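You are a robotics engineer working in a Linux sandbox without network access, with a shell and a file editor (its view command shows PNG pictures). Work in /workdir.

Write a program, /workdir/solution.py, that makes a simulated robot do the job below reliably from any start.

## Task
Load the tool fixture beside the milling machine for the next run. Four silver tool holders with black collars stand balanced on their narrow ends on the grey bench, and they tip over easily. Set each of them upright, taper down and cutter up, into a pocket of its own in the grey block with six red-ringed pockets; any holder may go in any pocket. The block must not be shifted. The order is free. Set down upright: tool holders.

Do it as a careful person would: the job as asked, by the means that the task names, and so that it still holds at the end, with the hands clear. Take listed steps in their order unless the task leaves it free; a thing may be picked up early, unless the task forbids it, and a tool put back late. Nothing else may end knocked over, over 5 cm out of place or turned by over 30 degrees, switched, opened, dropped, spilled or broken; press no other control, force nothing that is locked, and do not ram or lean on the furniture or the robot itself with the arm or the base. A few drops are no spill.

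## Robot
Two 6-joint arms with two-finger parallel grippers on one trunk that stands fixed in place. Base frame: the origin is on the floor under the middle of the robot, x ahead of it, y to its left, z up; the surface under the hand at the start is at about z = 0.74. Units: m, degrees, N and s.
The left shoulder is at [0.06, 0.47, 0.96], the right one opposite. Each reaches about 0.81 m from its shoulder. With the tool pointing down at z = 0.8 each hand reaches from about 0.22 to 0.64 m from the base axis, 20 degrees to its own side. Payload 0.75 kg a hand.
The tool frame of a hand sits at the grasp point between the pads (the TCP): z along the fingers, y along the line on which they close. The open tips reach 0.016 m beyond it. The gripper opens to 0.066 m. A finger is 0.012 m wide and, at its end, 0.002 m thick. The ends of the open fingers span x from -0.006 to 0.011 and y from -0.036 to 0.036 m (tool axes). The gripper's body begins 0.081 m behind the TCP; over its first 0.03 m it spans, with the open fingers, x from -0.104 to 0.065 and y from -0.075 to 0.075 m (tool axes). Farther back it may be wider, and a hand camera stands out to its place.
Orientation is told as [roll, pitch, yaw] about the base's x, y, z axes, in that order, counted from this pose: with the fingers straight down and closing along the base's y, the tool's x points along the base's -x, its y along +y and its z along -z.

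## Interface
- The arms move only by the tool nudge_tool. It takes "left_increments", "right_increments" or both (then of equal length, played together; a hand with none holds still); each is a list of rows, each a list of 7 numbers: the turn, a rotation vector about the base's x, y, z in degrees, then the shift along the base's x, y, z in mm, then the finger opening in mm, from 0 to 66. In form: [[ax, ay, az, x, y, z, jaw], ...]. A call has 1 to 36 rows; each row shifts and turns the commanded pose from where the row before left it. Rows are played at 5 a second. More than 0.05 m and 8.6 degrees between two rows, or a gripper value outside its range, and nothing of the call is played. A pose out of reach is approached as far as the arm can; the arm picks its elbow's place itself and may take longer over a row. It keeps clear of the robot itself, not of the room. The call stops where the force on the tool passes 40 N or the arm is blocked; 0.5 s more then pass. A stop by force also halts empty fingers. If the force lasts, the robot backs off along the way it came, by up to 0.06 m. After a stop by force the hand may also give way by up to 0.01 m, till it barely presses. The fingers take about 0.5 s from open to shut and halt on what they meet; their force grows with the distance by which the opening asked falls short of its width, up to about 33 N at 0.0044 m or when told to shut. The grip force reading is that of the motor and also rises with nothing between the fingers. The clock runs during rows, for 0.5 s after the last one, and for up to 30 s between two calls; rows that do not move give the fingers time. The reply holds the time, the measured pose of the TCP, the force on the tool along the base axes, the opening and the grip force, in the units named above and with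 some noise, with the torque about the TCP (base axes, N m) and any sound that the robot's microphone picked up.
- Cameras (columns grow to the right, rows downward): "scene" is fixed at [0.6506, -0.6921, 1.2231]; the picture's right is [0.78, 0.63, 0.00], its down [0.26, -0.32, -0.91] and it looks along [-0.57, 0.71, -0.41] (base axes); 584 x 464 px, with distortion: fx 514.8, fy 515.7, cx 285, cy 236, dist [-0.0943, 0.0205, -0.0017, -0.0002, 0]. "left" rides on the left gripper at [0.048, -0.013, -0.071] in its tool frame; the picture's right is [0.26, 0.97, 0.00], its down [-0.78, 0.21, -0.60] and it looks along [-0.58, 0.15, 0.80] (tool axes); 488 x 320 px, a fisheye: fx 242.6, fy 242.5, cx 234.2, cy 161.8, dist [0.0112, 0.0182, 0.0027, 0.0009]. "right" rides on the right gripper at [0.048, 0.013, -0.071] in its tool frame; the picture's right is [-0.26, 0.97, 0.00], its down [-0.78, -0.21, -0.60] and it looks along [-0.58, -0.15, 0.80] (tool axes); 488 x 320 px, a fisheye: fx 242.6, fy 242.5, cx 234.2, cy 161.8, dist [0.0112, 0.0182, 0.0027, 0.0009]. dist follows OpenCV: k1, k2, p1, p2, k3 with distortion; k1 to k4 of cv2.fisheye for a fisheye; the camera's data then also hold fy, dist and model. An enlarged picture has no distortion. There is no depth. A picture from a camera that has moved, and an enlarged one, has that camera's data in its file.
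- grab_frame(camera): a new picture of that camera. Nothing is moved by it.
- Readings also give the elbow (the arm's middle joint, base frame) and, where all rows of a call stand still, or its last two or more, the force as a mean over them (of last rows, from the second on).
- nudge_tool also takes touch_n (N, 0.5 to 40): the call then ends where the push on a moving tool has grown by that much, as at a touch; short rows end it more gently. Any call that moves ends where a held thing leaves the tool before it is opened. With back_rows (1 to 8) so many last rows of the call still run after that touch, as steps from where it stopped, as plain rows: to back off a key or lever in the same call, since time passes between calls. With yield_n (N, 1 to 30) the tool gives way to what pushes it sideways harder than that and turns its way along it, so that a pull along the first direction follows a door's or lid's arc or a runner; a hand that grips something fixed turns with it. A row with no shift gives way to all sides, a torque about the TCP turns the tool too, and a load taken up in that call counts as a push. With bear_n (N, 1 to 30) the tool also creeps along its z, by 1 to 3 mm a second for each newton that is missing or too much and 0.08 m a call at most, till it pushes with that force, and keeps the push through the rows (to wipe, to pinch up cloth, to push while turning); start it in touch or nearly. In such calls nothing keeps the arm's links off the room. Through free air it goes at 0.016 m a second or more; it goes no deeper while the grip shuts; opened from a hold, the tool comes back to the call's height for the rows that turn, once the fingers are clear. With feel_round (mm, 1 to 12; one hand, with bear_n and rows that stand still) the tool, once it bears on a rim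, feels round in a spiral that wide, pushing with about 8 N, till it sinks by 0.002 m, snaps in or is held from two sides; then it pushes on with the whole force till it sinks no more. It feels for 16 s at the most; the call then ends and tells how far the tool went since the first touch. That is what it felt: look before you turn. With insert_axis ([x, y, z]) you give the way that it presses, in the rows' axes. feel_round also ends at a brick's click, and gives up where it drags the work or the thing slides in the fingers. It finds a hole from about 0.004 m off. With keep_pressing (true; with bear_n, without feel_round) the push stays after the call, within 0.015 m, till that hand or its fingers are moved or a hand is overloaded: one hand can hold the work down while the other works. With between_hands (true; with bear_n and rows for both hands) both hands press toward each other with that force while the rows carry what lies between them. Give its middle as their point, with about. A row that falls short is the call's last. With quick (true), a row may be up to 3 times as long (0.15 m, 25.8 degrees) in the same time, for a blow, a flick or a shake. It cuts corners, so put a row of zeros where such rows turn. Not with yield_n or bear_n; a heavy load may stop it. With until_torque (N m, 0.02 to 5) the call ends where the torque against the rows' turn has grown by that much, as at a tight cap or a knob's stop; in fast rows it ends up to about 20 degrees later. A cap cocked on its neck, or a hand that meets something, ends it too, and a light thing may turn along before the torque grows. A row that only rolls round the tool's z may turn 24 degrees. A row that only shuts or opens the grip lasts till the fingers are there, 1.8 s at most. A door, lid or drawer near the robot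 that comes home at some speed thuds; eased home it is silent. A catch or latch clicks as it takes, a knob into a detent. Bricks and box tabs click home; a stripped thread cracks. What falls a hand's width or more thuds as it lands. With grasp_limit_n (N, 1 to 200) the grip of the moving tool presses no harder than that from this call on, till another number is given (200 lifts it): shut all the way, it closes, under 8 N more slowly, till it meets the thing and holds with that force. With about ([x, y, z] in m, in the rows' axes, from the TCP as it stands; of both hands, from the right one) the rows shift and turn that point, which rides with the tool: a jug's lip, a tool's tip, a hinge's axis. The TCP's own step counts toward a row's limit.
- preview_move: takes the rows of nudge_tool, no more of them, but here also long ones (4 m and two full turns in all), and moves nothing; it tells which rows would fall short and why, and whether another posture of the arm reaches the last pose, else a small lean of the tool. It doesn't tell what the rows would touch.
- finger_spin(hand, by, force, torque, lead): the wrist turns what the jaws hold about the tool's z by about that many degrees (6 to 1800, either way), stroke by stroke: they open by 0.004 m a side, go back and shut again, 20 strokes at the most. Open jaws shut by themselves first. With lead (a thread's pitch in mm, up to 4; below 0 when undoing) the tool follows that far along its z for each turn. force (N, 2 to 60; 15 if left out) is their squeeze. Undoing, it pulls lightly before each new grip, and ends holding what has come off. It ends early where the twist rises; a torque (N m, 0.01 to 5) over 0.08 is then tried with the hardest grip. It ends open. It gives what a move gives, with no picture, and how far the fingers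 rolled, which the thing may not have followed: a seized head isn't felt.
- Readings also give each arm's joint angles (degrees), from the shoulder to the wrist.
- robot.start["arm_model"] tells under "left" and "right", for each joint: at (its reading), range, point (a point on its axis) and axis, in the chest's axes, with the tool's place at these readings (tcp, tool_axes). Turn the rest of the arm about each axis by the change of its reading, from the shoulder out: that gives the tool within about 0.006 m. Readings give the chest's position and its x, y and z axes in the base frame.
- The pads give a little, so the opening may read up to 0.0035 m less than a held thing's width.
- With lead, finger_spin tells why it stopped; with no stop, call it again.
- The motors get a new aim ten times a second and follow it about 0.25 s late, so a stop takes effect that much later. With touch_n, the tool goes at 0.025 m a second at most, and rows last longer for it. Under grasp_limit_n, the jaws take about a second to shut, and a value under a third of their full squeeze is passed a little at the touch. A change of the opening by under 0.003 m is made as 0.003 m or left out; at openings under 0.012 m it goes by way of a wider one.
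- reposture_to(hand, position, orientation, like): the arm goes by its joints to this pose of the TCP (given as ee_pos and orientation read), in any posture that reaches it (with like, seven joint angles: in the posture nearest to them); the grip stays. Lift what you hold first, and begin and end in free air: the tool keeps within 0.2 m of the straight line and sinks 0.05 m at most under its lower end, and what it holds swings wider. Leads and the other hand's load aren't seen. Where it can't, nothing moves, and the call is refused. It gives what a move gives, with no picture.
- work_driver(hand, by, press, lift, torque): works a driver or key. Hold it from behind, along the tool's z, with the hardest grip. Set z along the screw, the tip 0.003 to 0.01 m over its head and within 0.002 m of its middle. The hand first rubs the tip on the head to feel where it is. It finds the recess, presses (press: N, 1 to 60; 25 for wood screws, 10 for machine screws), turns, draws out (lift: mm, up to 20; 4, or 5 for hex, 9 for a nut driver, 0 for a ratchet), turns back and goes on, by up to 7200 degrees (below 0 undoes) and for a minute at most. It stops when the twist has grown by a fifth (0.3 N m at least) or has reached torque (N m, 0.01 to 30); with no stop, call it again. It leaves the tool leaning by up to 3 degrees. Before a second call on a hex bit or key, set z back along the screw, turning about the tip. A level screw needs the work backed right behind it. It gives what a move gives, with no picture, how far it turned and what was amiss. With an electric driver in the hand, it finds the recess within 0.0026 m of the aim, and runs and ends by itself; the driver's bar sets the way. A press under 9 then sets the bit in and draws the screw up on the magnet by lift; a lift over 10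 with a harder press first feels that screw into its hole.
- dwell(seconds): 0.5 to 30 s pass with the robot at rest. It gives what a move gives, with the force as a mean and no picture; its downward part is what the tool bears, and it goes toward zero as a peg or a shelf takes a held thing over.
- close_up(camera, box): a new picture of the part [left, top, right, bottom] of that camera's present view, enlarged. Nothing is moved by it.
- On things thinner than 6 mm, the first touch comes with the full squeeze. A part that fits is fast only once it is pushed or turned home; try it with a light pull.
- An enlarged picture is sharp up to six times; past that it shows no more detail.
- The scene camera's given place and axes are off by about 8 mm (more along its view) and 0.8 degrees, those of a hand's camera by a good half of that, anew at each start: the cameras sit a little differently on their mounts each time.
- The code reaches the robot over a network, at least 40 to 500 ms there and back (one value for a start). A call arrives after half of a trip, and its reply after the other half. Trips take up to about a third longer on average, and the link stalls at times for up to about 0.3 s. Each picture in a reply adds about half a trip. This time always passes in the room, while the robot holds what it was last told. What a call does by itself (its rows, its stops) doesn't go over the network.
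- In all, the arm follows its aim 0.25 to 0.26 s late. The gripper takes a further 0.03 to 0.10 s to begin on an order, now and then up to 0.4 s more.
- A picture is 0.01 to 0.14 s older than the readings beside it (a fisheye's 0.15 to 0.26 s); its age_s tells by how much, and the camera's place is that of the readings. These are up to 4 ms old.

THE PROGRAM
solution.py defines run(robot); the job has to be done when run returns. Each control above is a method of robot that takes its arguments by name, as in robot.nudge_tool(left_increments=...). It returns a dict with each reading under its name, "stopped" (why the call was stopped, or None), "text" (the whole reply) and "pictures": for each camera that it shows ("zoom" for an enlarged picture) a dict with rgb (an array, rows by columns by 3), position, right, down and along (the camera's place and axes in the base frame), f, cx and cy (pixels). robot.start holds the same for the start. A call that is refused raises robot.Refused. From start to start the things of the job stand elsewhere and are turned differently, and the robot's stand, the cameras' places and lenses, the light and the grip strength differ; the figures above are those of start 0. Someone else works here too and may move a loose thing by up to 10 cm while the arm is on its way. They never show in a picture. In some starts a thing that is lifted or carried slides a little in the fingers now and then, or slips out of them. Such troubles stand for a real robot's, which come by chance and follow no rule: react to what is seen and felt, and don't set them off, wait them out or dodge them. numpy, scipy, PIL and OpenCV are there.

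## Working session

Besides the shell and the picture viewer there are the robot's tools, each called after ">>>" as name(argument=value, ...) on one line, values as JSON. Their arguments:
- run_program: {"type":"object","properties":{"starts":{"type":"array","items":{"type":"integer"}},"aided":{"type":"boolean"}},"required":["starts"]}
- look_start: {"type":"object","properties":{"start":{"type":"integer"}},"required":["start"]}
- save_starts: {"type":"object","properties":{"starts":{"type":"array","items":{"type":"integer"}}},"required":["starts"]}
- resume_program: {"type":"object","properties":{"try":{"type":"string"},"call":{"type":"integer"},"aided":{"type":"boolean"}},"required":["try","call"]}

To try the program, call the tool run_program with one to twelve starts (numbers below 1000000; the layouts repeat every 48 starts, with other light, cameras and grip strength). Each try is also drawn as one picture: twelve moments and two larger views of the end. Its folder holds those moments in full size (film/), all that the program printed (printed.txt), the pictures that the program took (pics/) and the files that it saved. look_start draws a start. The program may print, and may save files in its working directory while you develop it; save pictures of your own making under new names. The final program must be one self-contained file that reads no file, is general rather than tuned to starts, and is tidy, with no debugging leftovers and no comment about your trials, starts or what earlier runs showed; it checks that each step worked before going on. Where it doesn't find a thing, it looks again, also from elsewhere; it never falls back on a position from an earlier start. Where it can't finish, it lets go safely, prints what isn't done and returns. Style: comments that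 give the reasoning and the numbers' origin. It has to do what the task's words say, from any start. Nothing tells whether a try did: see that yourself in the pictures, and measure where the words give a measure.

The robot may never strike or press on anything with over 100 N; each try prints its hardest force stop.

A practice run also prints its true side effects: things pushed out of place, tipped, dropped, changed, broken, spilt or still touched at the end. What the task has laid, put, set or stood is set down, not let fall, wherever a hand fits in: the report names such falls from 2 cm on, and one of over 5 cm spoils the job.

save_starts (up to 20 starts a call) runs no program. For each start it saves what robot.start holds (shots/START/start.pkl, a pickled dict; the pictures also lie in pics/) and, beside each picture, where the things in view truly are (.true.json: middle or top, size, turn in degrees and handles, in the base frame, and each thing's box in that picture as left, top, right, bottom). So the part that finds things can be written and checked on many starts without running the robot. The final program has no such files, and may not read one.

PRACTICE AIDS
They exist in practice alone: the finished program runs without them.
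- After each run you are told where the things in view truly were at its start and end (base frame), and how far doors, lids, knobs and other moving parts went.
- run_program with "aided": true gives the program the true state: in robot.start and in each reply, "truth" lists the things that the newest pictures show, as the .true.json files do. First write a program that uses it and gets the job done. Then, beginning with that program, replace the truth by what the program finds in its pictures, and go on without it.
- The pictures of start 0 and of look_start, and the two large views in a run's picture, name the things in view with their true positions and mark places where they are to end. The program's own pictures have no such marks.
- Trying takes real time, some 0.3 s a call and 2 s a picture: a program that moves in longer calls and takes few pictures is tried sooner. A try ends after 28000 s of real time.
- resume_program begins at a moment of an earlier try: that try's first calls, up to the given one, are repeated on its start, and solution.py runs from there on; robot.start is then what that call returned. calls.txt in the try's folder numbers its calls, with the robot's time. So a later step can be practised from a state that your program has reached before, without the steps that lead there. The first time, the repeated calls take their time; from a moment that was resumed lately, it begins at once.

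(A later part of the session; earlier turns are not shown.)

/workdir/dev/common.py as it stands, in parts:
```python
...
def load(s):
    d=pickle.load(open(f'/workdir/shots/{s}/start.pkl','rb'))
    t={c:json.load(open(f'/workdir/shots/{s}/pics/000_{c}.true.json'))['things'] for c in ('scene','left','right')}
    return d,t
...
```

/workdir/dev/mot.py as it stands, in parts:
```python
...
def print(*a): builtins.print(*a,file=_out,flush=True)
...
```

```bash
cd /workdir/dev; cat src/e_world.py src/c_filter.py
```

```text
# ---------------------------------------------------------------- the cell

# How loosely a holder is known when it is first found, in its own axes.
STANDING, SEATED = sigmas((10, 10, 0.5), (0.1, 0.1, 0)), sigmas(2, (1.5, 1.5, 0))
LYING, PROPPED = sigmas((3, 8, 8), (8, 4, 0)), sigmas(12, (10, 10, 0))


class Cell:
    """What is known of the rack, the holders and the arms, and the looking for it."""

    def __init__(self, robot):
        self.robot, self.estimate = robot, Filter()
        self.arms = {side: Arm(robot, side, self.estimate) for side in ("left", "right")}
        self.overview = Picture("scene", robot.start["pictures"]["scene"])
        self.rack, self.holders = None, []
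        self.bench_span = [0.28, 0.43]  # the bench has at least these x, and its holders'
        self.failures = []              # the tool poses at which steps have failed
        self.start_over()

    def start_over(self):
        """Forgets all that has been seen."""
        for thing in filter(None, [self.rack, *self.holders]):
            self.estimate.forget(thing)
        self.rack, self.holders = None, []
        # The sizes of the errors follow the task's figures. Those of the readings act
        # like fixed offsets of the joints, largest in the wrist, and a sag under load.
        self.estimate.reset(("scene", "mount"), sigmas((5, 5, 9), 0.7))
        for side in self.arms:
            self.estimate.reset((side, "mount"), sigmas((3, 3, 5), 0.35))
            self.estimate.reset((side, "joints"), np.array([0.9, 0.6, 0.6, 2.2, 1.8, 3.0]) * DEG)
            self.estimate.reset((side, "sag"), np.array([0.05, 0.3, 0.3, 0.5, 0.7, 0.5]) * DEG)

    def other(self, arm):
        return next(other for other in self.arms.values() if other is not arm)

    def held_by(self, arm):
        return next((holder for holder in self.holders if holder.arm is arm), None)

    def carrier(self, thing):
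        """The frame with which a thing moves."""
        if thing.arm:
            return thing.arm.tool()
        return np.eye(4) if thing.pocket is None else self.where(self.rack)

    def where(self, thing):
        return self.carrier(thing) @ thing.base @ from_vector(self.estimate[thing])

    def nut(self, holder):
        return self.where(holder)[:3, 3]

    def seats(self):
        """Where a holder is in each pocket: its flange rests on the ring."""
        seats = apply(self.where(self.rack), POCKETS) - UP * FLANGE_UNDERSIDE
        return np.maximum(seats, [-np.inf, -np.inf, BENCH - FOOT])

    def pocket_at(self, place):
        """The pocket whose hole lies straight under or over a place, if any."""
        misses = np.linalg.norm((self.seats() - place)[:, :2], axis=1)
        return int(misses.argmin()) if misses.min() < RING_INNER - 5 * MM else None

    def put(self, thing, frame, sigma, arm=None, pocket=None):
        """Takes a thing to be at this pose from now on, in a hand or pocket if given."""
        thing.arm, thing.pocket = arm, pocket
        thing.base = inverse(self.carrier(thing)) @ frame
        self.estimate.reset(thing, sigma)

    def hold(self, holder, arm, nut, axis, sigma):
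        """Puts a holder into a hand; its y axis is the line on which the fingers close."""
        across = arm.tool()[:3, 1]
        ahead = unit(np.cross(across, axis))
        self.put(holder, pose(np.column_stack([ahead, across, np.cross(ahead, across)]), nut), sigma, arm)

    def drop(self, holder):
        self.holders.remove(holder)
        self.estimate.forget(holder)

    def camera(self, name):
        arm = self.arms.get(name)
        given = arm.tool() @ arm.camera_mount if arm else self.overview.given_pose
        return given @ from_vector(self.estimate[name, "mount"])

    def take(self, name):
        """A new picture. A hand camera's pose also tells where its arm has crept to."""
        picture = Picture(name, self.robot.grab_frame(camera=name)["pictures"][name])
        if name in self.arms:
            arm = self.arms[name]
            arm.angles = arm.backward(picture.given_pose @ inverse(arm.camera_mount))
        return picture

    def enlarge(self, thing):
        """The scene camera's enlarged picture of a thing, if it has that in view."""
        view, (half_x, half_y) = self.overview, RACK_HALF / MM
        around = (box((-half_x, half_x), (-half_y, half_y), (-10, 10)) if thing.red
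                  else box((-50, 50), (-50, 50), (-150, 15)))
        pixels = view.project(apply(inverse(self.camera("scene")) @ self.where(thing), around.corners))
        low = np.maximum(pixels.min(0) - 14, 0)
        high = np.minimum(pixels.max(0) + 14, view.size - 1)
        if (high - low).min() < 20:
            return None
        reply = self.robot.close_up(camera="scene", box=[int(v) for v in (*low, *high)])
        return Picture("scene", reply["pictures"]["zoom"])

    def in_sight(self, picture, points, thing=None, only_grippers=False):
        """Which points (camera's frame) the arms and the other holders leave in view."""
        camera = self.camera(picture.camera)
        seen = picture.contains(picture.project(points)) & (points[:, 2] > 0)
        if any(thing is arm.fingers for arm in self.arms.values()):
            return seen
        balls = [balls_of(self.where(other)) for other in self.holders if other is not thing]
        for arm in self.arms.values():
            to_tool, solids = inverse(arm.tool()) @ camera, gripper_solids(round(arm.opening / MM))
            if picture.camera == arm.side:
                solids = solids[-4:]  # of its own hand a camera sees only the fingers
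            else:
                balls.append(arm.link_balls())
            for solid in solids:
                seen &= ~solid.hides(to_tool[:3, 3], apply(to_tool, points))
        if only_grippers:
            return seen
        balls = np.vstack(balls)
        middles = apply(inverse(camera), balls[:, :3])
        along = unit(points) @ middles.T
        behind = (along > 0) & (along < np.linalg.norm(points, axis=-1, keepdims=True))
        return seen & ~(behind & ((middles ** 2).sum(-1) - along ** 2 < balls[:, 3] ** 2)).any(-1)

    def match(self, picture, thing):
        """Fits a thing near where it is expected. Returns the fit, and a function
        that hands it to the filter."""
        keys = [thing, (picture.camera, "mount")] + [self.rack] * (thing.pocket is not None)
        for arm in {thing.arm, self.arms.get(picture.camera)} - {None}:
            keys += [(arm.side, "joints"), (arm.side, "sag")]

        def predict():
            return inverse(self.camera(picture.camera)) @ self.where(thing)

        def visible(frame):
            rows = thing.outline(inverse(frame)[:3, 3])
            seen = self.in_sight(picture, apply(frame, rows[:, :3]), thing)
            if picture.camera in self.arms and not thing.red:
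                # A black edge doesn't show before a black finger either: look on past it.
                past = 3 * apply(frame, rows[:, :3] + rows[:, 6:9])
                seen &= (rows[:, 9] == 0) | self.in_sight(picture, past, thing, only_grippers=True)
            return rows[seen]

        expected = predict()
        _, slopes = self.estimate.linearise(predict, keys, expected)
        # What the model leaves out (play in the joints, errors of the shapes): 0.5 mm
        # and 0.2 degrees, and 0.5 % of the range since blur changes apparent sizes.
        sight = np.append(inverse(expected)[:3, 3], np.zeros(3)) * 0.005
        noise = np.diag(sigmas(0.5, 0.2) ** 2) + np.outer(sight, sight)
        spread = slopes @ self.estimate.covariance @ slopes.T + noise
        fit = Fit(picture, thing, expected, spread, visible)
        return fit, functools.partial(self.estimate.update, predict, keys, fit, noise)

    def see(self, picture, thing):
        """Updates a thing from a picture. True if it is there, False if it clearly
        isn't, and None if the picture doesn't tell."""
        if picture is None:
            return None
        fit, accept = self.match(picture, thing)
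        if fit.count < (50 if thing.red else 30):
            return None
        # By chance alone up to 0.45 of an outline's points meet some edge.
        if fit.share > 0.55 and fit.contrast > (0.75 if thing.red else 0.4):
            accept()
            return True
        blurred = np.linalg.norm(fit.frame[:3, 3]) / picture.focal[0] > 2.2 * MM
        return False if not blurred and (fit.share < 0.25 or fit.share + fit.contrast < 0.7) else None

    def review(self, picture):
        """Updates all things from a picture, and seeks those that are missing or gone."""
        if self.see(picture, self.rack) is False:
            self.find_rack(picture)
        for holder in list(self.holders):
            if not holder.arm and self.see(picture, holder) is False:
                self.drop(holder)
        if len(self.holders) < HOLDER_COUNT:
            self.find_standing(picture)

    def find_rack(self, picture):
        """Seeks the six rings over the whole bench, in a view as from straight above."""
        to_camera, old = inverse(self.camera(picture.camera)), self.rack
        cell = 3 * MM
        radius = np.hypot(*np.mgrid[-12:13, -12:13]) * cell
        ring, hole = (radius > RING_INNER) & (radius < RING_OUTER), radius < RING_INNER
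        pattern = (ring / ring.sum() - 0.7 * hole / hole.sum()).astype(np.float32)
        grid = bench_grid(cell, BENCH + RACK_HEIGHT)
        red = sample(picture.redness, picture.project(apply(to_camera, grid)))
        rings = cv2.filter2D(np.fmax(red, picture.redness.min()) - picture.redness.min(), -1, pattern)
        rings = cv2.dilate(rings, np.ones((3, 3)))  # the view's scale is a little off
        # Half a turn covers all looks. Counted from a known turn, the pockets keep their numbers.
        options = []
        for turn in spin(2, np.arange(-90, 90, 3) * DEG) @ (self.where(old)[:3, :3] if old else np.eye(3)):
            steps = np.round(POCKETS @ turn.T / cell).astype(int)
            total = sum(np.roll(rings, -step[:2], (0, 1)) for step in steps)
            options.append((total.max(), pose(turn, grid.reshape(-1, 3)[total.argmax()])))
        frame = max(options, key=lambda option: option[0])[1]
        self.rack = Thing(rack_outline)
        self.put(self.rack, frame, sigmas((15, 15, 0.5), (0.1, 0.1, 4)))
        fit, accept = self.match(picture, self.rack)
        # Four rings would also fit a rack that stands one row further on: both ends must show.
        ends = fit.rows[:, 1] / POCKETS[:, 1].max()
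        if min((ends > 0.6).sum(), (ends < -0.6).sum()) > 25 and fit.share > 0.6 and fit.contrast > 0.75:
            accept()
            if old:
                self.estimate.forget(old)
            return True
        self.estimate.forget(self.rack)
        self.rack = old
        return False

    def beside_rack(self, points):
        """How far outside the rack's outline points lie, seen from above."""
        rack = self.where(self.rack)
        return (np.abs((points - rack[:3, 3]) @ rack[:3, :2]) - RACK_HALF).max(-1)

    def likely_holders(self, picture, places, turns, most):
        """The poses, of all places with all turns, at which a picture looks most like a holder."""
        to_camera = inverse(self.camera(picture.camera))
        # Two quick sieves: the nut is darker than something near it,
        around = np.vstack([np.zeros(3), circle(8) * 35 * MM])
        dark = sample(picture.darkness, picture.project(apply(to_camera, places)[:, None] + around))
        places = places[dark[:, 0] - dark.min(1) > 0.3]
        places = places[self.in_sight(picture, apply(to_camera, places))]
        if not len(places):
            return []
        # and it is dark all across, darker than the flange. Each pose is turned about its
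        # axis to face the camera, so that all seen from the same angle share one outline.
        frames = pose(turns, places[:, None]).reshape(-1, 4, 4)
        views = to_camera @ frames
        nuts = views[:, :3, 3]
        eyes = -np.einsum("nji,nj->ni", views[:, :3, :3], nuts)
        views = views @ pose(spin(2, np.arctan2(eyes[:, 1], eyes[:, 0])))
        probes = np.array([(12, -9, 0), (12, 9, 0), (16, 0, 0),
                           (8, -18, -36), (8, 18, -36), (22, 0, -39)]) * MM
        dark = sample(picture.darkness, picture.project(apply(views, probes)))
        chosen = np.flatnonzero(dark[:, :3].min(1) - np.median(dark[:, 3:], axis=1) > 0.2)
        slant = np.round(np.arccos(unit(eyes[chosen])[:, 2]) / (6 * DEG))
        merit = np.zeros(len(frames))
        for value in np.unique(slant):
            group = chosen[slant == value]
            away = np.median(np.linalg.norm(eyes[group], axis=1))
            rows = holder_outline(spin(1, value * 6 * DEG)[:, 2] * away)
            merit[group] = contrast(picture, rows, views[group], False)
        best = []
        while len(best) < most and merit.max() > 0.35:
            best.append(frames[merit.argmax()])
            apart = np.linalg.norm(np.cross(nuts, unit(nuts[merit.argmax()])), axis=1)
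            merit[(apart < 20 * MM) & (frames[:, :3, 2] @ best[-1][:3, 2] > 0.8)] = 0
        return best

    def find_standing(self, picture):
        """Adds the holders that a picture shows standing on the bench."""
        places = bench_grid(3 * MM, BENCH - FOOT)
        frames = self.likely_holders(picture, places[self.beside_rack(places) > 10 * MM], np.eye(3), 7)
        for holder in self.admit(picture, [(frame, STANDING) for frame in frames]):
            x = self.nut(holder)[0]
            self.bench_span = [min(self.bench_span[0], x), max(self.bench_span[1], x)]

    def find_strays(self, picture):
        """Adds the holders that a hand camera's picture shows sitting in a pocket, or fallen."""
        for holder in self.admit(picture, [(seat, SEATED) for seat in shift(self.seats())]):
            self.put(holder, self.where(holder), SEATED, pocket=self.pocket_at(self.nut(holder)))
        guesses, headings = [], spin(2, np.arange(0, 360, 10) * DEG)[:, None]
        # The nut's height and the lean: lying on the bench, propped up, and on top of the rack.
        for height, leans in ((20, [94]), (45, [75]), (80, [55, 94]), (105, [30, 75]), (140, [20, 50])):
            turns = (headings @ spin(1, np.array(leans) * DEG)).reshape(-1, 3, 3)
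            places = bench_grid(4 * MM, BENCH + height * MM).reshape(-1, 3)
            # Among so many poses, some would fit clutter that is far off and blurred.
            near = np.linalg.norm(places - self.camera(picture.camera)[:3, 3], axis=1) < 0.48
            places = places[near & (self.beside_rack(places) < (1 if height < 50 else 60 * MM))]
            guesses += [(frame, LYING if height == 20 else PROPPED)
                        for frame in self.likely_holders(picture, places, turns, 5)]
        self.admit(picture, guesses)

    def admit(self, picture, guesses):
        """Adds holders at these guesses (pose, sigma), the best first, as far as the picture bears
        them out and none is known there yet. Returns them."""
        holder, fits, count = Thing(holder_outline), [], len(self.holders)
        for frame, sigma in guesses:
            self.put(holder, frame, sigma)
            fit = self.match(picture, holder)[0]
            black_edges = fit.rows[:, 9].sum()
            if fit.count > 45 and black_edges > 25 and fit.share > 0.6 and fit.contrast > 0.4:
                fits.append((fit.share + fit.contrast, frame, sigma, self.camera(picture.camera) @ fit.frame))
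            self.estimate.forget(holder)
        eye = self.camera(picture.camera)[:3, 3]
        for _, frame, sigma, found in sorted(fits, key=lambda fit: -fit[0]):
            known = np.reshape([self.nut(other) for other in self.holders], (-1, 3)) - found[:3, 3]
            aside = np.linalg.norm(np.cross(known, unit(found[:3, 3] - eye)), axis=1)
            if len(known) < HOLDER_COUNT and np.all((aside > 20 * MM) & (np.linalg.norm(known, axis=1) > 35 * MM)):
                holder = Thing(holder_outline)
                self.put(holder, frame, sigma)
                self.holders.append(holder)
                if not self.see(picture, holder):
                    self.drop(holder)
        return self.holders[count:]


def bench_grid(cell, height):
    xs, ys = (np.arange(low, high, cell) for low, high in WORK_AREA)
    return np.stack(np.broadcast_arrays(xs[:, None], ys, height), -1)


def balls_of(frame):
    """Balls (x, y, z, radius) that cover a holder at this pose."""
    return np.column_stack([on_axis(frame, BALLS[:, 0]), BALLS[:, 1]])


# ---------------------------------------------------------------- estimation

def sigmas(mm, degrees):
    return np.concatenate([np.broadcast_to(mm, 3) * MM, np.broadcast_to(degrees, 3) * DEG])


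class Filter:
    """An iterated Kalman filter whose state is made of named blocks of six numbers."""

    def __init__(self):
        self.blocks, self.state, self.covariance = {}, np.zeros(0), np.zeros((0, 0))

    def __getitem__(self, key):
        return self.state[self.blocks[key]]

    def reset(self, key, sigma):
        if key not in self.blocks:
            self.blocks[key] = len(self.state) + np.arange(6)
            self.state = np.pad(self.state, (0, 6))
            self.covariance = np.pad(self.covariance, (0, 6))
        block = self.blocks[key]
        self.state[block] = self.covariance[block] = self.covariance[:, block] = 0
        self.loosen(key, sigma)

    def loosen(self, key, sigma):
        self.covariance[self.blocks[key], self.blocks[key]] += np.square(sigma)

    def forget(self, key):
        keep = np.delete(np.arange(len(self.state)), self.blocks.pop(key))
        self.state, self.covariance = self.state[keep], self.covariance[np.ix_(keep, keep)]
        self.blocks = {name: 6 * i + np.arange(6) for i, name in enumerate(self.blocks)}

    def linearise(self, predict, keys, about):
        """The predicted pose as an offset from about, and its slopes by the state."""
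        columns = np.concatenate([self.blocks[key] for key in keys])
        frames = [predict()]
        for column in columns:
            self.state[column] += 1e-6
            frames.append(predict())
            self.state[column] -= 1e-6
        offsets = to_vector(inverse(about) @ np.array(frames))
        slopes = np.zeros((6, len(self.state)))
        slopes[:, columns] = (offsets[1:] - offsets[0]).T / 1e-6
        return offsets[0], slopes

    def update(self, predict, keys, fit, noise):
        """Takes in a fit, which may well leave some directions open."""
        before = self.state.copy()
        for _ in range(3):
            offset, slopes = self.linearise(predict, keys, fit.frame)
            offset = offset + slopes @ (before - self.state)
            spread = slopes @ self.covariance @ slopes.T + noise
            gain = self.covariance @ slopes.T @ np.linalg.inv(np.eye(6) + fit.weight @ spread)
            self.state = before + gain @ (fit.pull - fit.weight @ offset)
        self.covariance -= gain @ fit.weight @ slopes @ self.covariance
        self.covariance = (self.covariance + self.covariance.T) / 2
```

```bash
cd /workdir/dev; cat src/b_vision.py; cat hooks.py rg.sh brief.sh exp5.py mk.sh
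```

```text
# ---------------------------------------------------------------- pictures

class Picture:
    """One picture, its lens, and the pose that the robot gives for its camera."""

    def __init__(self, camera, data):
        self.camera = camera
        self.rgb = np.asarray(data["rgb"], np.float32)
        axes = np.array([data["right"], data["down"], data["along"]]).T
        self.given_pose = pose(Rotation.from_matrix(axes).as_matrix(), data["position"])
        self.focal = np.array([data["f"], data.get("fy", data["f"])])
        self.centre = np.array([data["cx"], data["cy"]])
        self.model, self.dist = data.get("model"), data.get("dist")
        self.size = np.array(self.rgb.shape[1::-1])

    def project(self, points):
        """Pixels of points given in the camera's frame."""
        k = self.dist
        if self.model == "fisheye":
            off = np.linalg.norm(points[..., :2], axis=-1, keepdims=True) + 1e-12
            angle = np.arctan2(off, points[..., 2:])
            gain = np.polyval([*k[3::-1], 1], angle * angle)
            return points[..., :2] * (angle * gain / off) * self.focal + self.centre
        flat = points[..., :2] / np.maximum(points[..., 2:], 1e-4)
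        if k is not None:
            x, y = flat[..., 0], flat[..., 1]
            r2 = np.minimum(x * x + y * y, 1)  # the polynomial holds within the view only
            gain = 1 + r2 * (k[0] + r2 * (k[1] + r2 * k[4]))
            gain = gain + 2 * (k[2] * y + k[3] * x) * (r2 < 1)
            flat = np.stack([x * gain + k[3] * r2, y * gain + k[2] * r2], -1)
        return flat * self.focal + self.centre

    def contains(self, pixels, border=4):
        return ((pixels > border) & (pixels < self.size - 1 - border)).all(-1)

    def darkness(self):
        """Minus the log of the brightness: its differences don't depend on the light."""
        return -np.log(cv2.GaussianBlur(self.rgb.mean(-1), (0, 0), 0.6) + 10)

    def redness(self):
        """The log of the brightness of what is red, and lowest on all else: the rings'
        lit faces stand out in it from their own walls as well as from the grey."""
        red, green, blue = np.moveaxis(cv2.GaussianBlur(self.rgb, (0, 0), 0.6), -1, 0)
        excess = red - green - 2 * np.maximum(green - blue, 0)  # orange doesn't count
        return np.log(np.clip((excess - 3) / (0.15 * red + 1) - 0.4, 0, 1) * self.rgb.mean(-1) + 40)


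def sample(image, pixels):
    """Values of an image at a two-dimensional array of pixels; NaN outside it."""
    pixels = np.clip(pixels, -9, 9999).astype(np.float32)
    return np.concatenate([  # remap takes at most 32767 rows at a time
        cv2.remap(image, pixels[i:i + 30000], None, cv2.INTER_LINEAR,
                  borderMode=cv2.BORDER_CONSTANT, borderValue=(np.nan,) * 3)
        for i in range(0, len(pixels), 30000)] or [pixels[..., 0]])


# ---------------------------------------------------------------- outlines
# An outline is an array with a row per edge point: its place, the edge's
# direction, a step across the edge to the outside, and 1 where the inside is
# known to be the darker (or redder) side, else 0.

def outline_rows(points, along, outward, signed):
    return np.column_stack([*np.broadcast_arrays(points, along, outward),
                            np.full(len(points), float(signed))])


def step_across(rows, eye, length):
    """Makes the outward steps square to the line of sight, and this long."""
    across = unit(np.cross(rows[:, 3:6], rows[:, :3] - eye))
    rows[:, 6:9] = length * across * np.sign((across * rows[:, 6:9]).sum(-1, keepdims=True))
    return rows


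def circle(count, start=0.0):
    return spin(2, start + np.arange(count) * 2 * np.pi / count)[:, :, 0]


def rack_outline(eye):
    out = circle(24, 7.5 * DEG)
    rows = np.concatenate([
        outline_rows(middle + out * radius, np.cross(UP, out), out * step, True)
        for middle in POCKETS for radius, step in ((RING_OUTER, 6 * MM), (RING_INNER, -8 * MM))])
    # No edge shows where two rings touch.
    second = np.sort(np.linalg.norm(rows[:, None, :3] - POCKETS, axis=-1))[:, 1]
    return rows[second > RING_OUTER + 6 * MM]


def holder_outline(eye):
    """The rims and the side lines of a holder that can be seen from the eye."""
    bearing, away = np.arctan2(eye[1], eye[0]), np.hypot(eye[0], eye[1])
    parts = []
    # Rims: height, radius, and which way along the axis is outside.
    for height, radius, face in ((9, 16, 1), (-9, 16, -1), (-34.8, 13, -1), (-35, 23, 1),
                                 (-41, 23, 1), (-47, 23, 1), (-53, 23, -1), (-99.5, 8.8, -1)):
        out = circle(2 * round(radius * (1.2 if height in (9, -34.8) else 0.7)), bearing)
        points = (out * radius + UP * height) * MM
        front = ((eye - points) * out).sum(-1) > 0
        skyline = front != (face * (eye[2] - height * MM) > 0)
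        rim = functools.partial(outline_rows, points, np.cross(UP, out))
        if height == 9:     # from a low angle the nut's cone rises over its far rim
            parts.append(rim(out + UP, True)[skyline & (eye[2] - height * MM > 0.4 * away)])
            parts.append(rim(UP, True)[front])
        elif height == -9:  # before the black neck the black nut shows no edge
            parts.append(rim(out - UP, True)[skyline & (np.abs(out @ out[0]) < 0.7)])
        elif radius == 13:  # the neck's foot: black above it, the flange below
            parts.append(rim(-UP, True)[front])
        else:
            parts.append(rim(out + UP * face, False)[front | (height in (-35, -53))])
    # Side lines: their two ends, the number of points, black inside. The neck
    # bears a white label, so either of its sides may be the darker one.
    for low, high, count, black in ((-7.5, 7.5, 8, True), (-32, -11, 8, False),
                                    (-40, -36, 2, False), (-52, -48, 2, False),
                                    (-97, -57, 12, False), (-108, -101, 3, False),
                                    (-118, -114, 2, False)):
        heights = np.linspace(low, high, count) * MM
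        radii = np.interp(heights, *PROFILE.T)
        slope = (radii[-1] - radii[0]) / (heights[-1] - heights[0])
        grazing = (radii[0] + slope * (eye[2] - heights[0])) / max(away, 1e-6)
        if abs(grazing) < 0.8:
            for side in (-1, 1):
                out = circle(1, bearing + side * np.arccos(grazing))
                points = out * radii[:, None] + np.outer(heights, UP)
                parts.append(outline_rows(points, UP + slope * out, out, black))
    rows = np.concatenate(parts)
    # Walk from each point toward the eye, to drop those behind the holder itself.
    walk = rows[:, None, :3] + (unit(eye - rows[:, :3])[:, None]
                                * np.arange(2, 130, 3)[:, None] * MM)
    within = np.interp(walk[..., 2], *PROFILE.T, left=0, right=0) - 0.2 * MM
    behind = (np.hypot(walk[..., 0], walk[..., 1]) < within).any(-1)
    return step_across(rows[~behind], eye, 2.5 * MM)


def finger_outline(eye):
    """The ends of the open fingers (tool frame), as measured in hand pictures."""
    parts = []
    for side in (-1, 1):
        for start, end, count, outward in (
                ((7.5, 0, 14.5), (0.6, 0, 14.5), 6, (0, -1, 0)),          # tip
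                ((-1.5, 0.2, 12.5), (-14.9, 3.8, -25.5), 14, (0, -1, 0)),  # far side of the pad
                ((9.2, 2.6, 13), (15.1, 14.4, -15.5), 14, (1, 0, 1))):     # back
            mirror = np.array([1, side, 1])
            points = (np.linspace(start, end, count) * MM + [0, JAW_OPEN / 2, 0]) * mirror
            parts.append(outline_rows(points, unit(points[-1] - points[0]), outward * mirror, True))
    return step_across(np.concatenate(parts), eye, 1.5 * MM)


# ---------------------------------------------------------------- matching

def contrast(picture, rows, frames, red):
    """How well an outline's edges show (at most 1), for poses in the camera's frame."""
    image = picture.redness if red else picture.darkness
    deep, close, outer = (
        sample(image, picture.project(apply(frames, rows[:, :3] + way * rows[:, 6:9])))
        for way in (-1, -0.35, 1))
    signed = rows[:, 9] > 0
    inner = np.where(signed, np.maximum(deep, close), close)  # a label leaves little black
    # A step of a third in brightness is a full edge. Edges of either sign are
    # common in clutter and count for half at the most.
    step = np.clip(np.nan_to_num(inner - outer) * 3, -1, 1)
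    return np.where(signed, step, np.minimum(np.abs(step), 0.5)).sum(-1) / np.where(signed, 1, 0.5).sum()


def find_edges(picture, rows, frame, red, reach):
    """Seeks an edge within reach (pixels) across each point of an outline.

    Returns where it lies, its normal, and whether there is one."""
    here, ahead, outside = (picture.project(apply(frame, rows[:, :3] + step))
                            for step in (0, rows[:, 3:6] * 1e-4, rows[:, 6:9] * 0.05))
    normal = unit((ahead - here)[:, ::-1] * [1, -1])
    normal *= np.sign((normal * (outside - here)).sum(-1, keepdims=True))
    offsets = np.arange(-2 * np.ceil(reach) - 3, 2 * np.ceil(reach) + 4) / 2
    line = here[:, None] + offsets[:, None] * normal[:, None]
    sideways = unit(ahead - here)[:, None]  # three lines side by side, against grain
    values = sum(sample(picture.rgb, line + k * sideways) for k in (-1, 0, 1)) / 3
    rise = np.nan_to_num(values[:, 4:] - values[:, :-4])
    level = np.nan_to_num(values).mean((1, 2))[:, None]
    strength = np.sqrt((rise ** 2).mean(-1)) / (2 + 0.03 * level)
    if red:  # of a face's edge and its wall's edge, only the former begins on the face
        redness = np.nan_to_num(sample(picture.redness, line - normal[:, None]))
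        on_face = redness[:, :-4] > np.median(redness[:, 0]) - 0.2
    else:
        strength[(rows[:, 9:] > 0) & (rise.sum(-1) < 0)] *= 0.4
    before, peak, after = strength[:, :-2], strength[:, 1:-1], strength[:, 2:]
    offsets = offsets[3:-3]
    is_edge = (peak > 1) & (peak >= before) & (peak >= after) & (not red or on_face[:, 1:-1])
    merit = is_edge * np.sqrt(np.clip(peak, 0, 6)) * np.exp(-(offsets / reach) ** 2)
    best = np.arange(len(rows)), merit.argmax(-1)
    curve = np.minimum(before[best] - 2 * peak[best] + after[best], -1e-6)
    offset = offsets[best[1]] + np.clip((before[best] - after[best]) / curve / 4, -0.25, 0.25)
    return here + offset[:, None] * normal, normal, is_edge[best]


class Thing:
    """A rack, holder or pair of fingers. Its pose is base times a small correction
    that the filter keeps, counted from the hand or the rack if it is in one."""

    def __init__(self, outline):
        self.outline, self.red = outline, outline is rack_outline
        self.base, self.arm, self.pocket = np.eye(4), None, None


class Fit:
    """A thing's pose in a camera's frame, from an expected pose and its covariance.

    contrast and share (of the outline's points that lie on an edge) tell how well
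    it fits; weight and pull are the normal equations of those edges at that pose."""

    def __init__(self, picture, thing, expected, spread, visible):
        self.frame, self.rows = expected, np.zeros((0, 10))
        self.count, self.contrast, self.share = 0, 0.0, 0.0
        prior = np.linalg.inv(spread)
        pixel = np.linalg.norm(expected[:3, 3]) / picture.focal[0]  # its size at the thing
        # Poses are drawn from the covariance, then from the scatter of the best ones,
        # and are judged by the contrast over ever shorter steps across the edges.
        chance, elite, scatter = np.random.default_rng(0), np.zeros((1, 6)), 2 * spread
        for count, width in ((1500, 1), (500, 1), (400, 0.6), (400, 0.4), (300, 0.25), (300, 0.2)):
            rows = visible(self.frame)
            if len(rows) < 15:
                return
            rows[:, 6:9] *= max(width, pixel / np.linalg.norm(rows[0, 6:9]))
            draws = chance.normal(size=(count, 6)) @ np.linalg.cholesky(scatter).T
            tries = np.vstack([elite, elite[chance.integers(len(elite), size=count)] + draws])
            merit = contrast(picture, rows, expected @ from_vector(tries), thing.red)
            elite = tries[np.argsort(0.003 * ((tries @ prior) * tries).sum(-1) - merit)[:20]]
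            scatter = 0.4 * np.cov(elite.T) + 0.02 * scatter
            self.frame = expected @ from_vector(elite[0])
        for reach_mm, least in ((1.5, 2.5), (1, 2), (1, 1.5), (1, 1.5)):
            reach = max(reach_mm * MM / pixel, least)
            rows = visible(self.frame)
            if len(rows) < 15:
                return
            edges, normal, found = find_edges(picture, rows, self.frame, thing.red, reach)
            for _ in range(3):
                nudged = self.frame @ from_vector(np.vstack([np.zeros(6), np.eye(6) * 1e-5]))
                misses = ((picture.project(apply(nudged, rows[:, :3])) - edges) * normal).sum(-1)
                miss, slope = misses[0], (misses[1:] - misses[0]) / 1e-5
                # Edges are good to half a pixel, but neighbours err alike: at most
                # 40 count as independent. Far ones are likely other things' edges.
                trust = found / (1 + (3 * miss / reach) ** 2) ** 2 * min(1, 40 / len(rows)) / 0.25
                self.weight, self.pull = (slope * trust) @ slope.T, -(slope * trust) @ miss
                offset = to_vector(inverse(expected) @ self.frame)
                step = np.linalg.solve(self.weight + prior, self.pull - prior @ offset)
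                self.frame = self.frame @ from_vector(step)
                self.pull -= self.weight @ step
        self.count, self.rows = len(rows), rows
        self.share = np.mean(found & (np.abs(miss) < reach / 2))
        self.contrast = contrast(picture, rows, self.frame[None], thing.red)[0]
        self.surprise = np.sqrt(offset @ prior @ offset)


# ---- development hooks ----
import traceback as _tb, time as _time
np.set_printoptions(precision=1, suppress=True, linewidth=220)
_S = []
def _snapshot(c, p, t):
    things = [a.fingers for a in c.arms.values()] + [c.rack] + c.holders
    name = lambda k: k if isinstance(k, tuple) else (things.index(k) if k in things else ('x', id(k)))
    return dict(v=2, call=len(c.robot.log) - 1, cam=p.camera, thing=things.index(t), blocks={name(k): v for k, v in c.estimate.blocks.items()},
                state=c.estimate.state.copy(), cov=c.estimate.covariance.astype('f8'),
                arms={s: (a.angles.copy(), a.opening, a.load) for s, a in c.arms.items()},
                things=[x and (x.base.copy(), x.arm and x.arm.side, x.pocket) for x in things], span=list(c.bench_span))
_D = dict(f=None, cell=None, n=0)
def _say(*a):
    if _D['f'] is None: _D['f'] = open('dbg.txt', 'w')
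    c = _D['cell']; L = getattr(c.robot, 'log', []) if c else []
    print(f'[{len(L)-1}]', *a, file=_D['f'], flush=True)
def _truth(c, near):
    for n, k, r in c.robot.log[::-1][:1]:
        T = r.get('truth') or []
        if isinstance(T, dict): T = [x for v in T.values() for x in (v['things'] if isinstance(v, dict) else v)]
        T = [x for x in T if x['name'] == near[0]]
        if T: return min(T, key=lambda x: np.linalg.norm(np.array(x['centre']) - near[1]))
def _wrap(cls, name):
    def deco(fn):
        old = getattr(cls, name); setattr(cls, name, lambda *a, **k: fn(old, *a, **k))
    return deco
@_wrap(Cell, '__init__')
def _(old, s, r): old(s, r); _D['cell'] = s
@_wrap(Cell, 'match')
def _(old, s, p, t, *a, **k):
    out = old(s, p, t, *a, **k); _D['fit'] = out[0]; return out
@_wrap(Cell, 'see')
def _(old, s, p, t, *a, **k):
    if p is None: return old(s, p, t, *a, **k)
    rel = lambda: inverse(s.camera(p.camera)) @ s.where(t) @ shift(UP * (-0.038 if t in s.holders else 0))
    sn = _snapshot(s, p, t); b = rel(); r = old(s, p, t, *a, **k); f = _D['fit']; sn['result'] = r; _S.append(sn)
    if r is None and not t.arm: return r
    name = 'rack' if t.red else f'h{s.holders.index(t)}' if t in s.holders else 'fing'
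    msg = f"  see {p.camera[0]}{'z' if p.dist is None else ' '} {name} {r} {f.count}/{f.share:.2f}/{f.contrast:.2f} sur {getattr(f,'surprise',0):.1f} upd {s.camera(p.camera)[:3,:3]@(rel()-b)[:3,3]/MM}"
    if name != 'fing':
        mid = on_axis(s.where(t), [-0.035 if t.red else -0.038])[0]; x = _truth(s, ('tool holder rack' if t.red else 'tool holder', mid))
        if x: msg += f" err {(mid-x['centre'])/MM} tilt {x['tilt']}/{lean(s.where(t))/DEG:.1f} z {x['foot_top_z'][0]}"
        if t.arm: msg += f" nut {(inverse(t.arm.tool())@s.where(t))[:3,3]/MM} ax {np.arcsin((inverse(t.arm.tool())@s.where(t))[:2,2])/DEG} foot {on_axis(s.where(t),[FOOT])[0]/MM}"
    _say(msg); return r
@_wrap(Arm, 'follow')
def _(old, s, tools, *a, **k):
    try: return old(s, tools, *a, **k)
    finally:
        e = to_vector(inverse(tools[-1]) @ s.tool())
        _say(f" move {s.side[0]} to {tools[-1][:3,3]/MM} miss {(s.tool()-tools[-1])[:3,3]/MM} {np.linalg.norm(e[3:])/DEG:.1f}deg F {s.force} w {s.opening/MM:.1f} el {s.angles[2]/DEG:.0f} t {s.robot.log[-1][2].get('clock')}")
@_wrap(Arm, 'grip')
def _(old, s, *a, **k):
    old(s, *a, **k); _say(f" grip {s.side[0]} {a[-1]/MM:.0f} -> {s.opening/MM:.1f} N {s.robot.log[-1][2].get(s.side+'_grasp_force')}")
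@_wrap(Job, 'pick')
def _(old, s, m):
    _say(f'PICK h{s.cell.holders.index(m.holder)} {m.arm.side} swing/tilt/roll {np.array(attitude(m.arm,m.grip))/DEG} open {m.opening/MM:.0f} at {s.cell.nut(m.holder)/MM} lean {lean(s.cell.where(m.holder))/DEG:.0f}'); return old(s, m)
_bs = best_site
def best_site(c, h, w):
    r = _bs(c, h, w); _say('SITE', r[0] is not None and (r[0] / MM, c.pocket_at(r[0]), round(r[1] / DEG)), 'wanted' if r[0] is w else 'OTHER'); return r
for _n in ('search', 'lay_down', 'inspect', 'locate_rack', 'finish'):
    _wrap(Job, _n)(lambda old, *a, _n=_n: (_say(_n.upper(), 'cpu', round(_time.process_time())), old(*a))[1])
@_wrap(Cell, 'admit')
def _(old, s, p, fr):
    r = old(s, p, fr)
    for h in r: _say('ADMIT', s.nut(h) / MM, 'lean', round(lean(s.where(h)) / DEG))
    return r
@_wrap(Cell, 'drop')
def _(old, s, h): _say('DROP', s.nut(h) / MM); old(s, h)
_T0 = Trouble.__init__
def _T(s, *a): _T0(s, *a); _say('TROUBLE', *a)
Trouble.__init__ = _T
_run1 = run
def run(robot):
    t0 = _time.process_time()
    try: _run1(robot)
    except Exception: _say(_tb.format_exc()); print('EXC', _tb.format_exc()[-300:])
    _pk.dump(_S, open('snaps.pkl', 'wb'))
    _say('cpu', round(_time.process_time() - t0), 'clock', [r['clock'] for n, k, r in robot.log if 'clock' in r][-1])
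#!/bin/sh
# rg.sh run from to [grep -v pattern]
awk -v a=$2 -v b=$3 '{n=substr($1,2)+0} n>=a && n<=b' /workdir/runs/$1/dbg.txt | grep -v -E "${4:-zzzz}" | sed -E 's/ +/ /g; s/\[ /[/g; s/ \]/]/g; s/ upd \[[^]]*\]//; s/ foot \[[^]]*\]//' | cut -c1-170
#!/bin/sh
for d in "$@"; do for r in /workdir/runs/$d; do echo "== $(basename $r)"; grep -E "^\[[0-9]+\] (PICK|SITE|TROUBLE|TOPPLE|SLIP|ADMIT|DROP|SEARCH|STRAIGHTEN|INSPECT|LOCATE|FINISH|cpu|Trace)|Error" $r/dbg.txt | sed -E 's/\.[0-9]( |\])/\1/g; s/\. / /g; s/\.\]/]/g; s/ +/ /g; s/\[ /[/g; s|swing/tilt/roll ||; s/ cpu [0-9]+$//' | awk '/PICK/{p=1} p' | cut -c1-130 | tr '\n' ';' | sed 's/;\(\[[0-9]*\] PICK\)/\n\1/g'; echo; done; done

_X = dict(n=0, rng=None, most=2)
_pick0 = Job.pick
def _pick(self, m):
    cell=self.cell; standing = not is_fallen(cell.where(m.holder)) and m.holder.pocket is None
    _pick0(self, m)
    if _X['rng'] is None: _X['rng'] = np.random.default_rng(int(abs(cell.robot.start['left_ee_pos'][0])*1e4)+int(cell.overview.focal[0]*10))
    rng=_X['rng']; arm=m.arm
    if standing and _X['n'] < _X['most'] and not _X.get('skip'):
        _X['n'] += 1; _X['skip']=True
        foot=on_axis(cell.where(m.holder),[FOOT])[0]; a=rng.random()*2*np.pi; h=rng.uniform(0.01,0.05)
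        T=shift([foot[0],foot[1],BENCH+h])@from_vector(np.array([0,0,0,np.cos(a)*0.11,np.sin(a)*0.11,0]))@shift(-foot)
        arm.line(T@arm.tool(),12*MM); _say('TOPPLE',round(a/DEG-90),round(h/MM))
        arm.grip(JAW_OPEN,JAW_OPEN); arm.line(shift(UP*0.06)@arm.tool(),20*MM,load=0); arm.grip(0,0,0); self.observe(m.holder)
    elif standing or 1: _X['skip']=False
Job.pick=_pick
#!/bin/sh
# mk.sh [dev|final]
cd /workdir/dev; cat src/*.py > sol.py
if [ "$1" = final ]; then cp sol.py ../solution.py; elif [ "$1" = dev ]; then cat sol.py $2 hooks.py rec.py > ../solution.py; fi
```

```bash
cd /workdir/dev; ./rg.sh 013_start0 140 162 "see"; echo; ./rg.sh 013_start7 326 345 "see"; cat common.py; cat mv.py
```

```text
[141] move r to [422.9 101.9 858.5] miss [-0.6 0.9 -0.6] 0.2deg F [-11.1 -20.4 2.8] w 65.5 el 53 t 418.7
[143] move r to [422.8 101.7 858.6] miss [0.5 0.2 2.4] 0.0deg F [12.5 24.4 -5.7] w 65.5 el 53 t 420.9
[144] move r to [422.8 101.7 858.6] miss [0.1 -1.8 -2.5] 0.4deg F [0.2 0.8 4.9] w 65.5 el 54 t 422.4
[145] move r to [422.8 101.7 858.6] miss [-0.9 -0.8 -2.3] 0.4deg F [-6.2 -12.5 0.7] w 65.5 el 54 t 423.8
[146] grip r 0 -> 30.8 N 32.4
[149] TROUBLE the right arm was stopped: stopped in row 11 (right hand): the force on the tool passed its limit at 40 N (the readings are from after the stop); the comman
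[149] move r to [422.6 102.2 944.] miss [-1.9 -3.9 -77.7] 3.8deg F [-0.2 -0.9 0.1] w 30.8 el 50 t 430.7
[150] grip r 0 -> 30.8 N 32.3
[152] SITE (array([388.8, -109.3, 863.6]), 4, 88) OTHER
[153] TROUBLE the right arm was stopped: stopped in row 13 (right hand): the force on the tool passed its limit at 40 N (the readings are from after the stop); the comman
[153] move r to [420.6 98.6 943.8] miss [0.3 1.4 -53.6] 2.5deg F [3.3 6.3 0.8] w 30.8 el 44 t 436.4
[154] grip r 0 -> 30.8 N 32.1
[156] SITE (array([337.3, -193.9, 863.6]), 0, 85) OTHER
[157] move r to [420.9 99.9 943.6] miss [1.4 4. -15.5] 0.9deg F [17.4 29.8 -15.6] w 30.8 el 36 t 442.3
[160] TROUBLE the right arm was stopped: stopped in row 2 (right hand): the force on the tool passed its limit at 40 N (the readings are from after the stop); the command
[160] move r to [337.6 -190.1 943.9] miss [84. 291.6 -17.5] 37.7deg F [-14. -25.3 -7.7] w 30.8 el 36 t 444.8
[161] grip r 0 -> 30.8 N 32.2

[327] move r to [340.3 192.5 859.8] miss [-0. -0.1 -0.4] 0.2deg F [-10.5 -17.2 5.] w 65.9 el 45 t 619.0
[329] move r to [340.2 192. 859.8] miss [-0.6 0.5 3.1] 0.4deg F [10.9 17.7 -8.7] w 65.9 el 45 t 620.6
[330] move r to [340.2 192. 859.8] miss [-0.6 -0.3 -2.3] 0.3deg F [-1.6 -4.6 5.8] w 65.9 el 45 t 622.2
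[331] move r to [340.2 192. 859.8] miss [1. 0.5 2.] 0.2deg F [-8.4 -12.2 3.5] w 65.9 el 45 t 623.5
[332] grip r 0 -> 28.9 N 32.3
[335] TROUBLE the right arm was stopped: stopped in row 11 (right hand): the force on the tool passed its limit at 40 N (the readings are from after the stop); the comman
[335] move r to [340.9 193.4 947.6] miss [-1.7 -3.4 -86.] 3.2deg F [4.2 4.3 -0.6] w 28.9 el 43 t 629.3
[336] grip r 0 -> 28.9 N 31.8
[338] SITE (array([314.8, -173.9, 862.8]), 2, 9) OTHER
[339] TROUBLE the right arm was stopped: stopped in row 12 (right hand): the force on the tool passed its limit at 40 N (the readings are from after the stop); the comman
[339] move r to [339.4 190.9 947.3] miss [0.5 0.4 -72.8] 2.7deg F [5.4 4.9 0.4] w 28.9 el 39 t 633.8
[340] grip r 0 -> 28.9 N 31.6
[342] SITE (array([454.5, -182.5, 862.1]), 0, 106) OTHER
[343] TROUBLE the right arm was stopped: stopped in row 15 (right hand): the force on the tool passed its limit at 40 N (the readings are from after the stop); the comman
[343] move r to [340.3 191.7 947.] miss [2.1 1.4 -48.1] 2.2deg F [4.7 7.5 0.2] w 28.7 el 33 t 638.9
[344] grip r 0 -> 28.9 N 31.9
import pickle, json, numpy as np, cv2
def load(s):
    d=pickle.load(open(f'/workdir/shots/{s}/start.pkl','rb'))
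    t={c:json.load(open(f'/workdir/shots/{s}/pics/000_{c}.true.json'))['things'] for c in ('scene','left','right')}
    return d,t
def montage(ims, cols, fn, rgb=True):
    h=max(i.shape[0] for i in ims); w=max(i.shape[1] for i in ims)
    rows=(len(ims)+cols-1)//cols
    M=np.zeros((rows*h,cols*w,3),np.uint8)
    for k,i in enumerate(ims):
        M[k//cols*h:k//cols*h+i.shape[0],k%cols*w:k%cols*w+i.shape[1]]=i
    cv2.imwrite(fn,M[...,::-1] if rgb else M)
def log(run):
    import glob
    return pickle.load(open(sorted(glob.glob(f'/workdir/runs/{run}/log.pkl'))[0],'rb'))
def snaps(run):
    import os
    f=f'/workdir/dev/snaps/{run}.pkl'
    return pickle.load(open(f if os.path.exists(f) else f'/workdir/runs/{run}/snaps.pkl','rb'))
def restore(S,L,d):
    class R: pass
    r=R(); r.start=L[0][2]; c=S.Cell(r)
    things=[a.fingers for a in c.arms.values()]+[S.Thing(S.rack_outline)]+[S.Thing(S.holder_outline) for _ in d['things'][3:]]
    for t,x in zip(things,d['things']):
        if x: t.base,t.arm,t.pocket=x[0],c.arms.get(x[1]),(x[2] if len(x)>2 else None)
    c.rack,c.holders=things[2],things[3:]
    c.estimate.blocks={(k if isinstance(k,tuple) else things[k]):v for k,v in d['blocks'].items()}; c.estimate.state=d['state'].copy(); c.estimate.covariance=d['cov'].copy()
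    if 'v' not in d:
        for h in c.holders:
            fr=h.base@S.from_vector(c.estimate[h])@S.shift([0,0,0.119]); h.base=fr
            if h.arm: c.estimate.reset(h,S.sigmas(3,(4,4,0)))
            else: c.estimate.reset(h,S.sigmas((3,3,1),(0.3,0.3,0)))
    c.bench_span=d.get('span',c.bench_span)
    for s,a in c.arms.items(): a.angles,a.opening,a.load=d['arms'][s]
    pics=L[d['call']][2]['pictures']; p=S.Picture(d['cam'],pics.get('zoom') or pics[d['cam']])
    return c,p,things[d['thing']]
from common import *; import sys,glob
for d in sorted(sum((glob.glob(f'/workdir/runs/{a}') for a in sys.argv[1:]),[])):
    run=d.split('/')[-1]; L=log(run); seen=[]; out=[]
    for i,(n,k,r) in enumerate(L):
        T=r.get('truth') or []
        for x in T:
            if not x['name'].startswith('tool holder'): continue
            c=np.array(x['centre'])
            if ('rack' in x['name'] or abs(x['foot_top_z'][0]-0.74)<0.0015) and not any(np.linalg.norm(c-s)<0.008 for s in seen):
                seen.append(c); out.append(f"[{i}]{'R' if 'rack' in x['name'] else ''}{(c[:2]*1000).round().astype(int).tolist()}")
    print(run,' '.join(out))
```

```bash
cd /workdir/dev; export OMP_NUM_THREADS=1 OPENBLAS_NUM_THREADS=1; cat > t1.py <<'E'
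import pickle,sys,numpy as np
np.set_printoptions(precision=1,suppress=True,linewidth=200)
for run,calls in (('013_start0',[149,153]),('013_start7',[335])):
    L=pickle.load(open(f'/workdir/runs/{run}/log.pkl','rb'))
    for c in calls:
        n,k,r=L[c]
        print(run,c,n)
        for v in k.values(): print(np.array(v))
        print(r['text'][:900])
E
python3 t1.py
```

```text
013_start0 149 nudge_tool
[[ 0.9 -0.6  0.   1.1  1.8 14.5  0. ]
 [ 0.9 -0.6  0.   1.   1.6 14.5  0. ]
 [ 0.9 -0.6  0.   0.8  1.3 14.6  0. ]
 [-0.1 -0.   0.1 -0.6 -0.3  4.9  0. ]
 [-0.   0.  -0.  -0.3 -0.5  7.4  0. ]
 [-0.   0.  -0.  -0.3 -0.5  7.3  0. ]
 [-0.   0.  -0.  -0.3 -0.5  7.3  0. ]
 [-0.   0.  -0.  -0.3 -0.5  7.2  0. ]
 [-0.   0.  -0.  -0.3 -0.5  7.1  0. ]
 [-0.   0.  -0.  -0.3 -0.5  7.1  0. ]
 [-0.   0.  -0.  -0.3 -0.5  7.   0. ]
 [-0.   0.  -0.  -0.3 -0.5  6.9  0. ]
 [-0.   0.  -0.  -0.3 -0.5  6.8  0. ]
 [-0.   0.  -0.  -0.3 -0.5  6.7  0. ]
 [-0.  -0.  -0.  -0.2 -0.3  4.4  0. ]
 [-0.   0.   0.  -0.1 -0.2  2.2  0. ]
 [ 0.   0.   0.   0.   0.   0.   0. ]]
clock: 430.7
left_ee_pos: [0.2993, 0.4381, 1.1064]
left_orientation: [-0.5, -0.7, -3.9]
left_wrist_force: [0.4, -0.4, 1.1]
left_wrist_torque: [-0.08, 0.08, 0.01]
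left_gripper_width: 0.0661
left_grasp_force: 0.1
left_joint angles: [7.2, -22.0, 0.0, 103.3, 0.4, 98.1, 3.3]
left_elbow: [0.0029, 0.477, 1.26]
right_ee_pos: [0.4186, 0.0982, 0.8641]
right_orientation: [1.3, -40.0, 44.4]
right_wrist_force: [-0.2, -0.9, 0.1]
right_wrist_torque: [-0.04, 0.06, -0.04]
right_gripper_width: 0.0308
right_grasp_force: 32.5
right_joint angles: [60.4, 48.2, 0.0, 61.0, -16.7, 32.8, 26.5]
right_elbow: [0.1899, -0.241, 1.116]
right joints allow a turn about the tool's z of: [150.0, -200.0]
chest position: [-0.0002, -0.0001, 0.9601]
chest axes: [[1.0, 0.0, -0.0001], [0.0, 1.0, 0.0], [0.0001, 0.0, 1.0]]
stops so far: 1, the hardest at 40 N
stopped in row 11 (right hand): the force on the tool passed its limit a
013_start0 153 nudge_tool
[[ 1.1 -0.7  0.   1.6  2.8 15.6  0. ]
 [ 1.1 -0.7  0.   1.4  2.5 15.7  0. ]
 [ 1.1 -0.7  0.   1.2  2.2 15.8  0. ]
 [ 0.  -0.  -0.  -0.1 -0.2  4.7  0. ]
 [-0.  -0.  -0.  -0.2 -0.4  6.8  0. ]
 [-0.  -0.  -0.  -0.2 -0.4  6.8  0. ]
 [-0.  -0.  -0.  -0.2 -0.4  6.7  0. ]
 [-0.  -0.  -0.  -0.2 -0.4  6.6  0. ]
 [-0.  -0.  -0.  -0.2 -0.4  6.6  0. ]
 [-0.  -0.  -0.  -0.2 -0.4  6.5  0. ]
 [-0.  -0.  -0.  -0.2 -0.4  6.4  0. ]
 [-0.  -0.  -0.  -0.2 -0.4  6.4  0. ]
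 [-0.  -0.  -0.  -0.2 -0.4  6.3  0. ]
 [-0.  -0.  -0.  -0.2 -0.4  6.2  0. ]
 [-0.  -0.  -0.  -0.1 -0.3  4.1  0. ]
 [-0.   0.  -0.  -0.1 -0.1  2.   0. ]
 [ 0.   0.   0.   0.   0.   0.   0. ]]
clock: 436.4
left_ee_pos: [0.2992, 0.4381, 1.1063]
left_orientation: [-0.5, -0.7, -3.9]
left_wrist_force: [-0.4, -0.2, 0.1]
left_wrist_torque: [-0.06, -0.01, 0.01]
left_gripper_width: 0.0661
left_grasp_force: 0.1
left_joint angles: [7.2, -22.1, 0.0, 103.3, 0.4, 98.1, 3.3]
left_elbow: [0.0029, 0.477, 1.26]
right_ee_pos: [0.419, 0.0999, 0.8884]
right_orientation: [0.3, -37.5, 45.0]
right_wrist_force: [3.3, 6.3, 0.8]
right_wrist_torque: [-0.31, 0.24, -0.1]
right_gripper_width: 0.0308
right_grasp_force: 32.5
right_joint angles: [60.4, 48.2, 0.0, 55.1, -13.8, 41.1, 22.8]
right_elbow: [0.1899, -0.241, 1.116]
right joints allow a turn about the tool's z of: [150.0, -190.0]
chest position: [-0.0002, -0.0001, 0.9601]
chest axes: [[1.0, 0.0, -0.0001], [0.0, 1.0, 0.0], [0.0001, 0.0, 1.0]]
stops so far: 2, the hardest at 40 N
stopped in row 13 (right hand): the force on the tool passed its limit at 
013_start7 335 nudge_tool
[[ 0.9 -0.3  0.1  0.2  1.5 12.9  0. ]
 [ 0.9 -0.3  0.1  0.1  1.3 13.   0. ]
 [ 0.9 -0.3  0.1  0.   1.1 13.   0. ]
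 [ 0.4 -0.2  0.1  0.3  0.9  7.4  0. ]
 [-0.  -0.   0.  -0.3 -0.5  6.2  0. ]
 [-0.   0.   0.  -0.3 -0.5  6.2  0. ]
 [-0.   0.   0.  -0.3 -0.5  6.1  0. ]
 [-0.   0.   0.  -0.3 -0.5  6.1  0. ]
 [-0.   0.   0.  -0.3 -0.5  6.1  0. ]
 [-0.  -0.   0.  -0.3 -0.5  6.1  0. ]
 [-0.  -0.   0.  -0.3 -0.5  6.1  0. ]
 [-0.  -0.   0.  -0.3 -0.5  6.   0. ]
 [-0.  -0.   0.  -0.3 -0.5  6.   0. ]
 [-0.  -0.   0.  -0.3 -0.5  5.9  0. ]
 [-0.  -0.   0.  -0.3 -0.5  5.9  0. ]
 [-0.  -0.   0.  -0.3 -0.5  5.9  0. ]
 [-0.  -0.   0.  -0.2 -0.3  3.9  0. ]
 [-0.  -0.  -0.  -0.1 -0.2  1.9  0. ]
 [ 0.   0.   0.   0.   0.   0.   0. ]]
clock: 629.3
left_ee_pos: [0.3011, 0.4366, 1.0993]
left_orientation: [-0.9, -1.2, -9.3]
left_wrist_force: [1.4, 0.6, 2.0]
left_wrist_torque: [-0.11, 0.14, 0.0]
left_gripper_width: 0.0659
left_grasp_force: 0.1
left_joint angles: [7.1, -22.1, 0.0, 104.7, 0.9, 96.3, -2.1]
left_elbow: [0.003, 0.4772, 1.2602]
right_ee_pos: [0.3406, 0.1895, 0.8667]
right_orientation: [6.5, -57.7, 81.5]
right_wrist_force: [4.2, 4.3, -0.6]
right_wrist_torque: [-0.16, 0.16, 0.38]
right_gripper_width: 0.0289
right_grasp_force: 31.7
right_joint angles: [60.5, 56.3, 0.0, 54.1, 59.3, 28.2, -68.2]
right_elbow: [0.199, -0.224, 1.0772]
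right joints allow a turn about the tool's z of: [240.0, -100.0]
chest position: [-0.0001, -0.0001, 0.9601]
chest axes: [[1.0, 0.0, 0.0], [0.0, 1.0, 0.0], [0.0, 0.0, 1.0]]
stops so far: 1, the hardest at 40 N
stopped in row 11 (right hand): the force on the tool passed its limit at 40 N (
```

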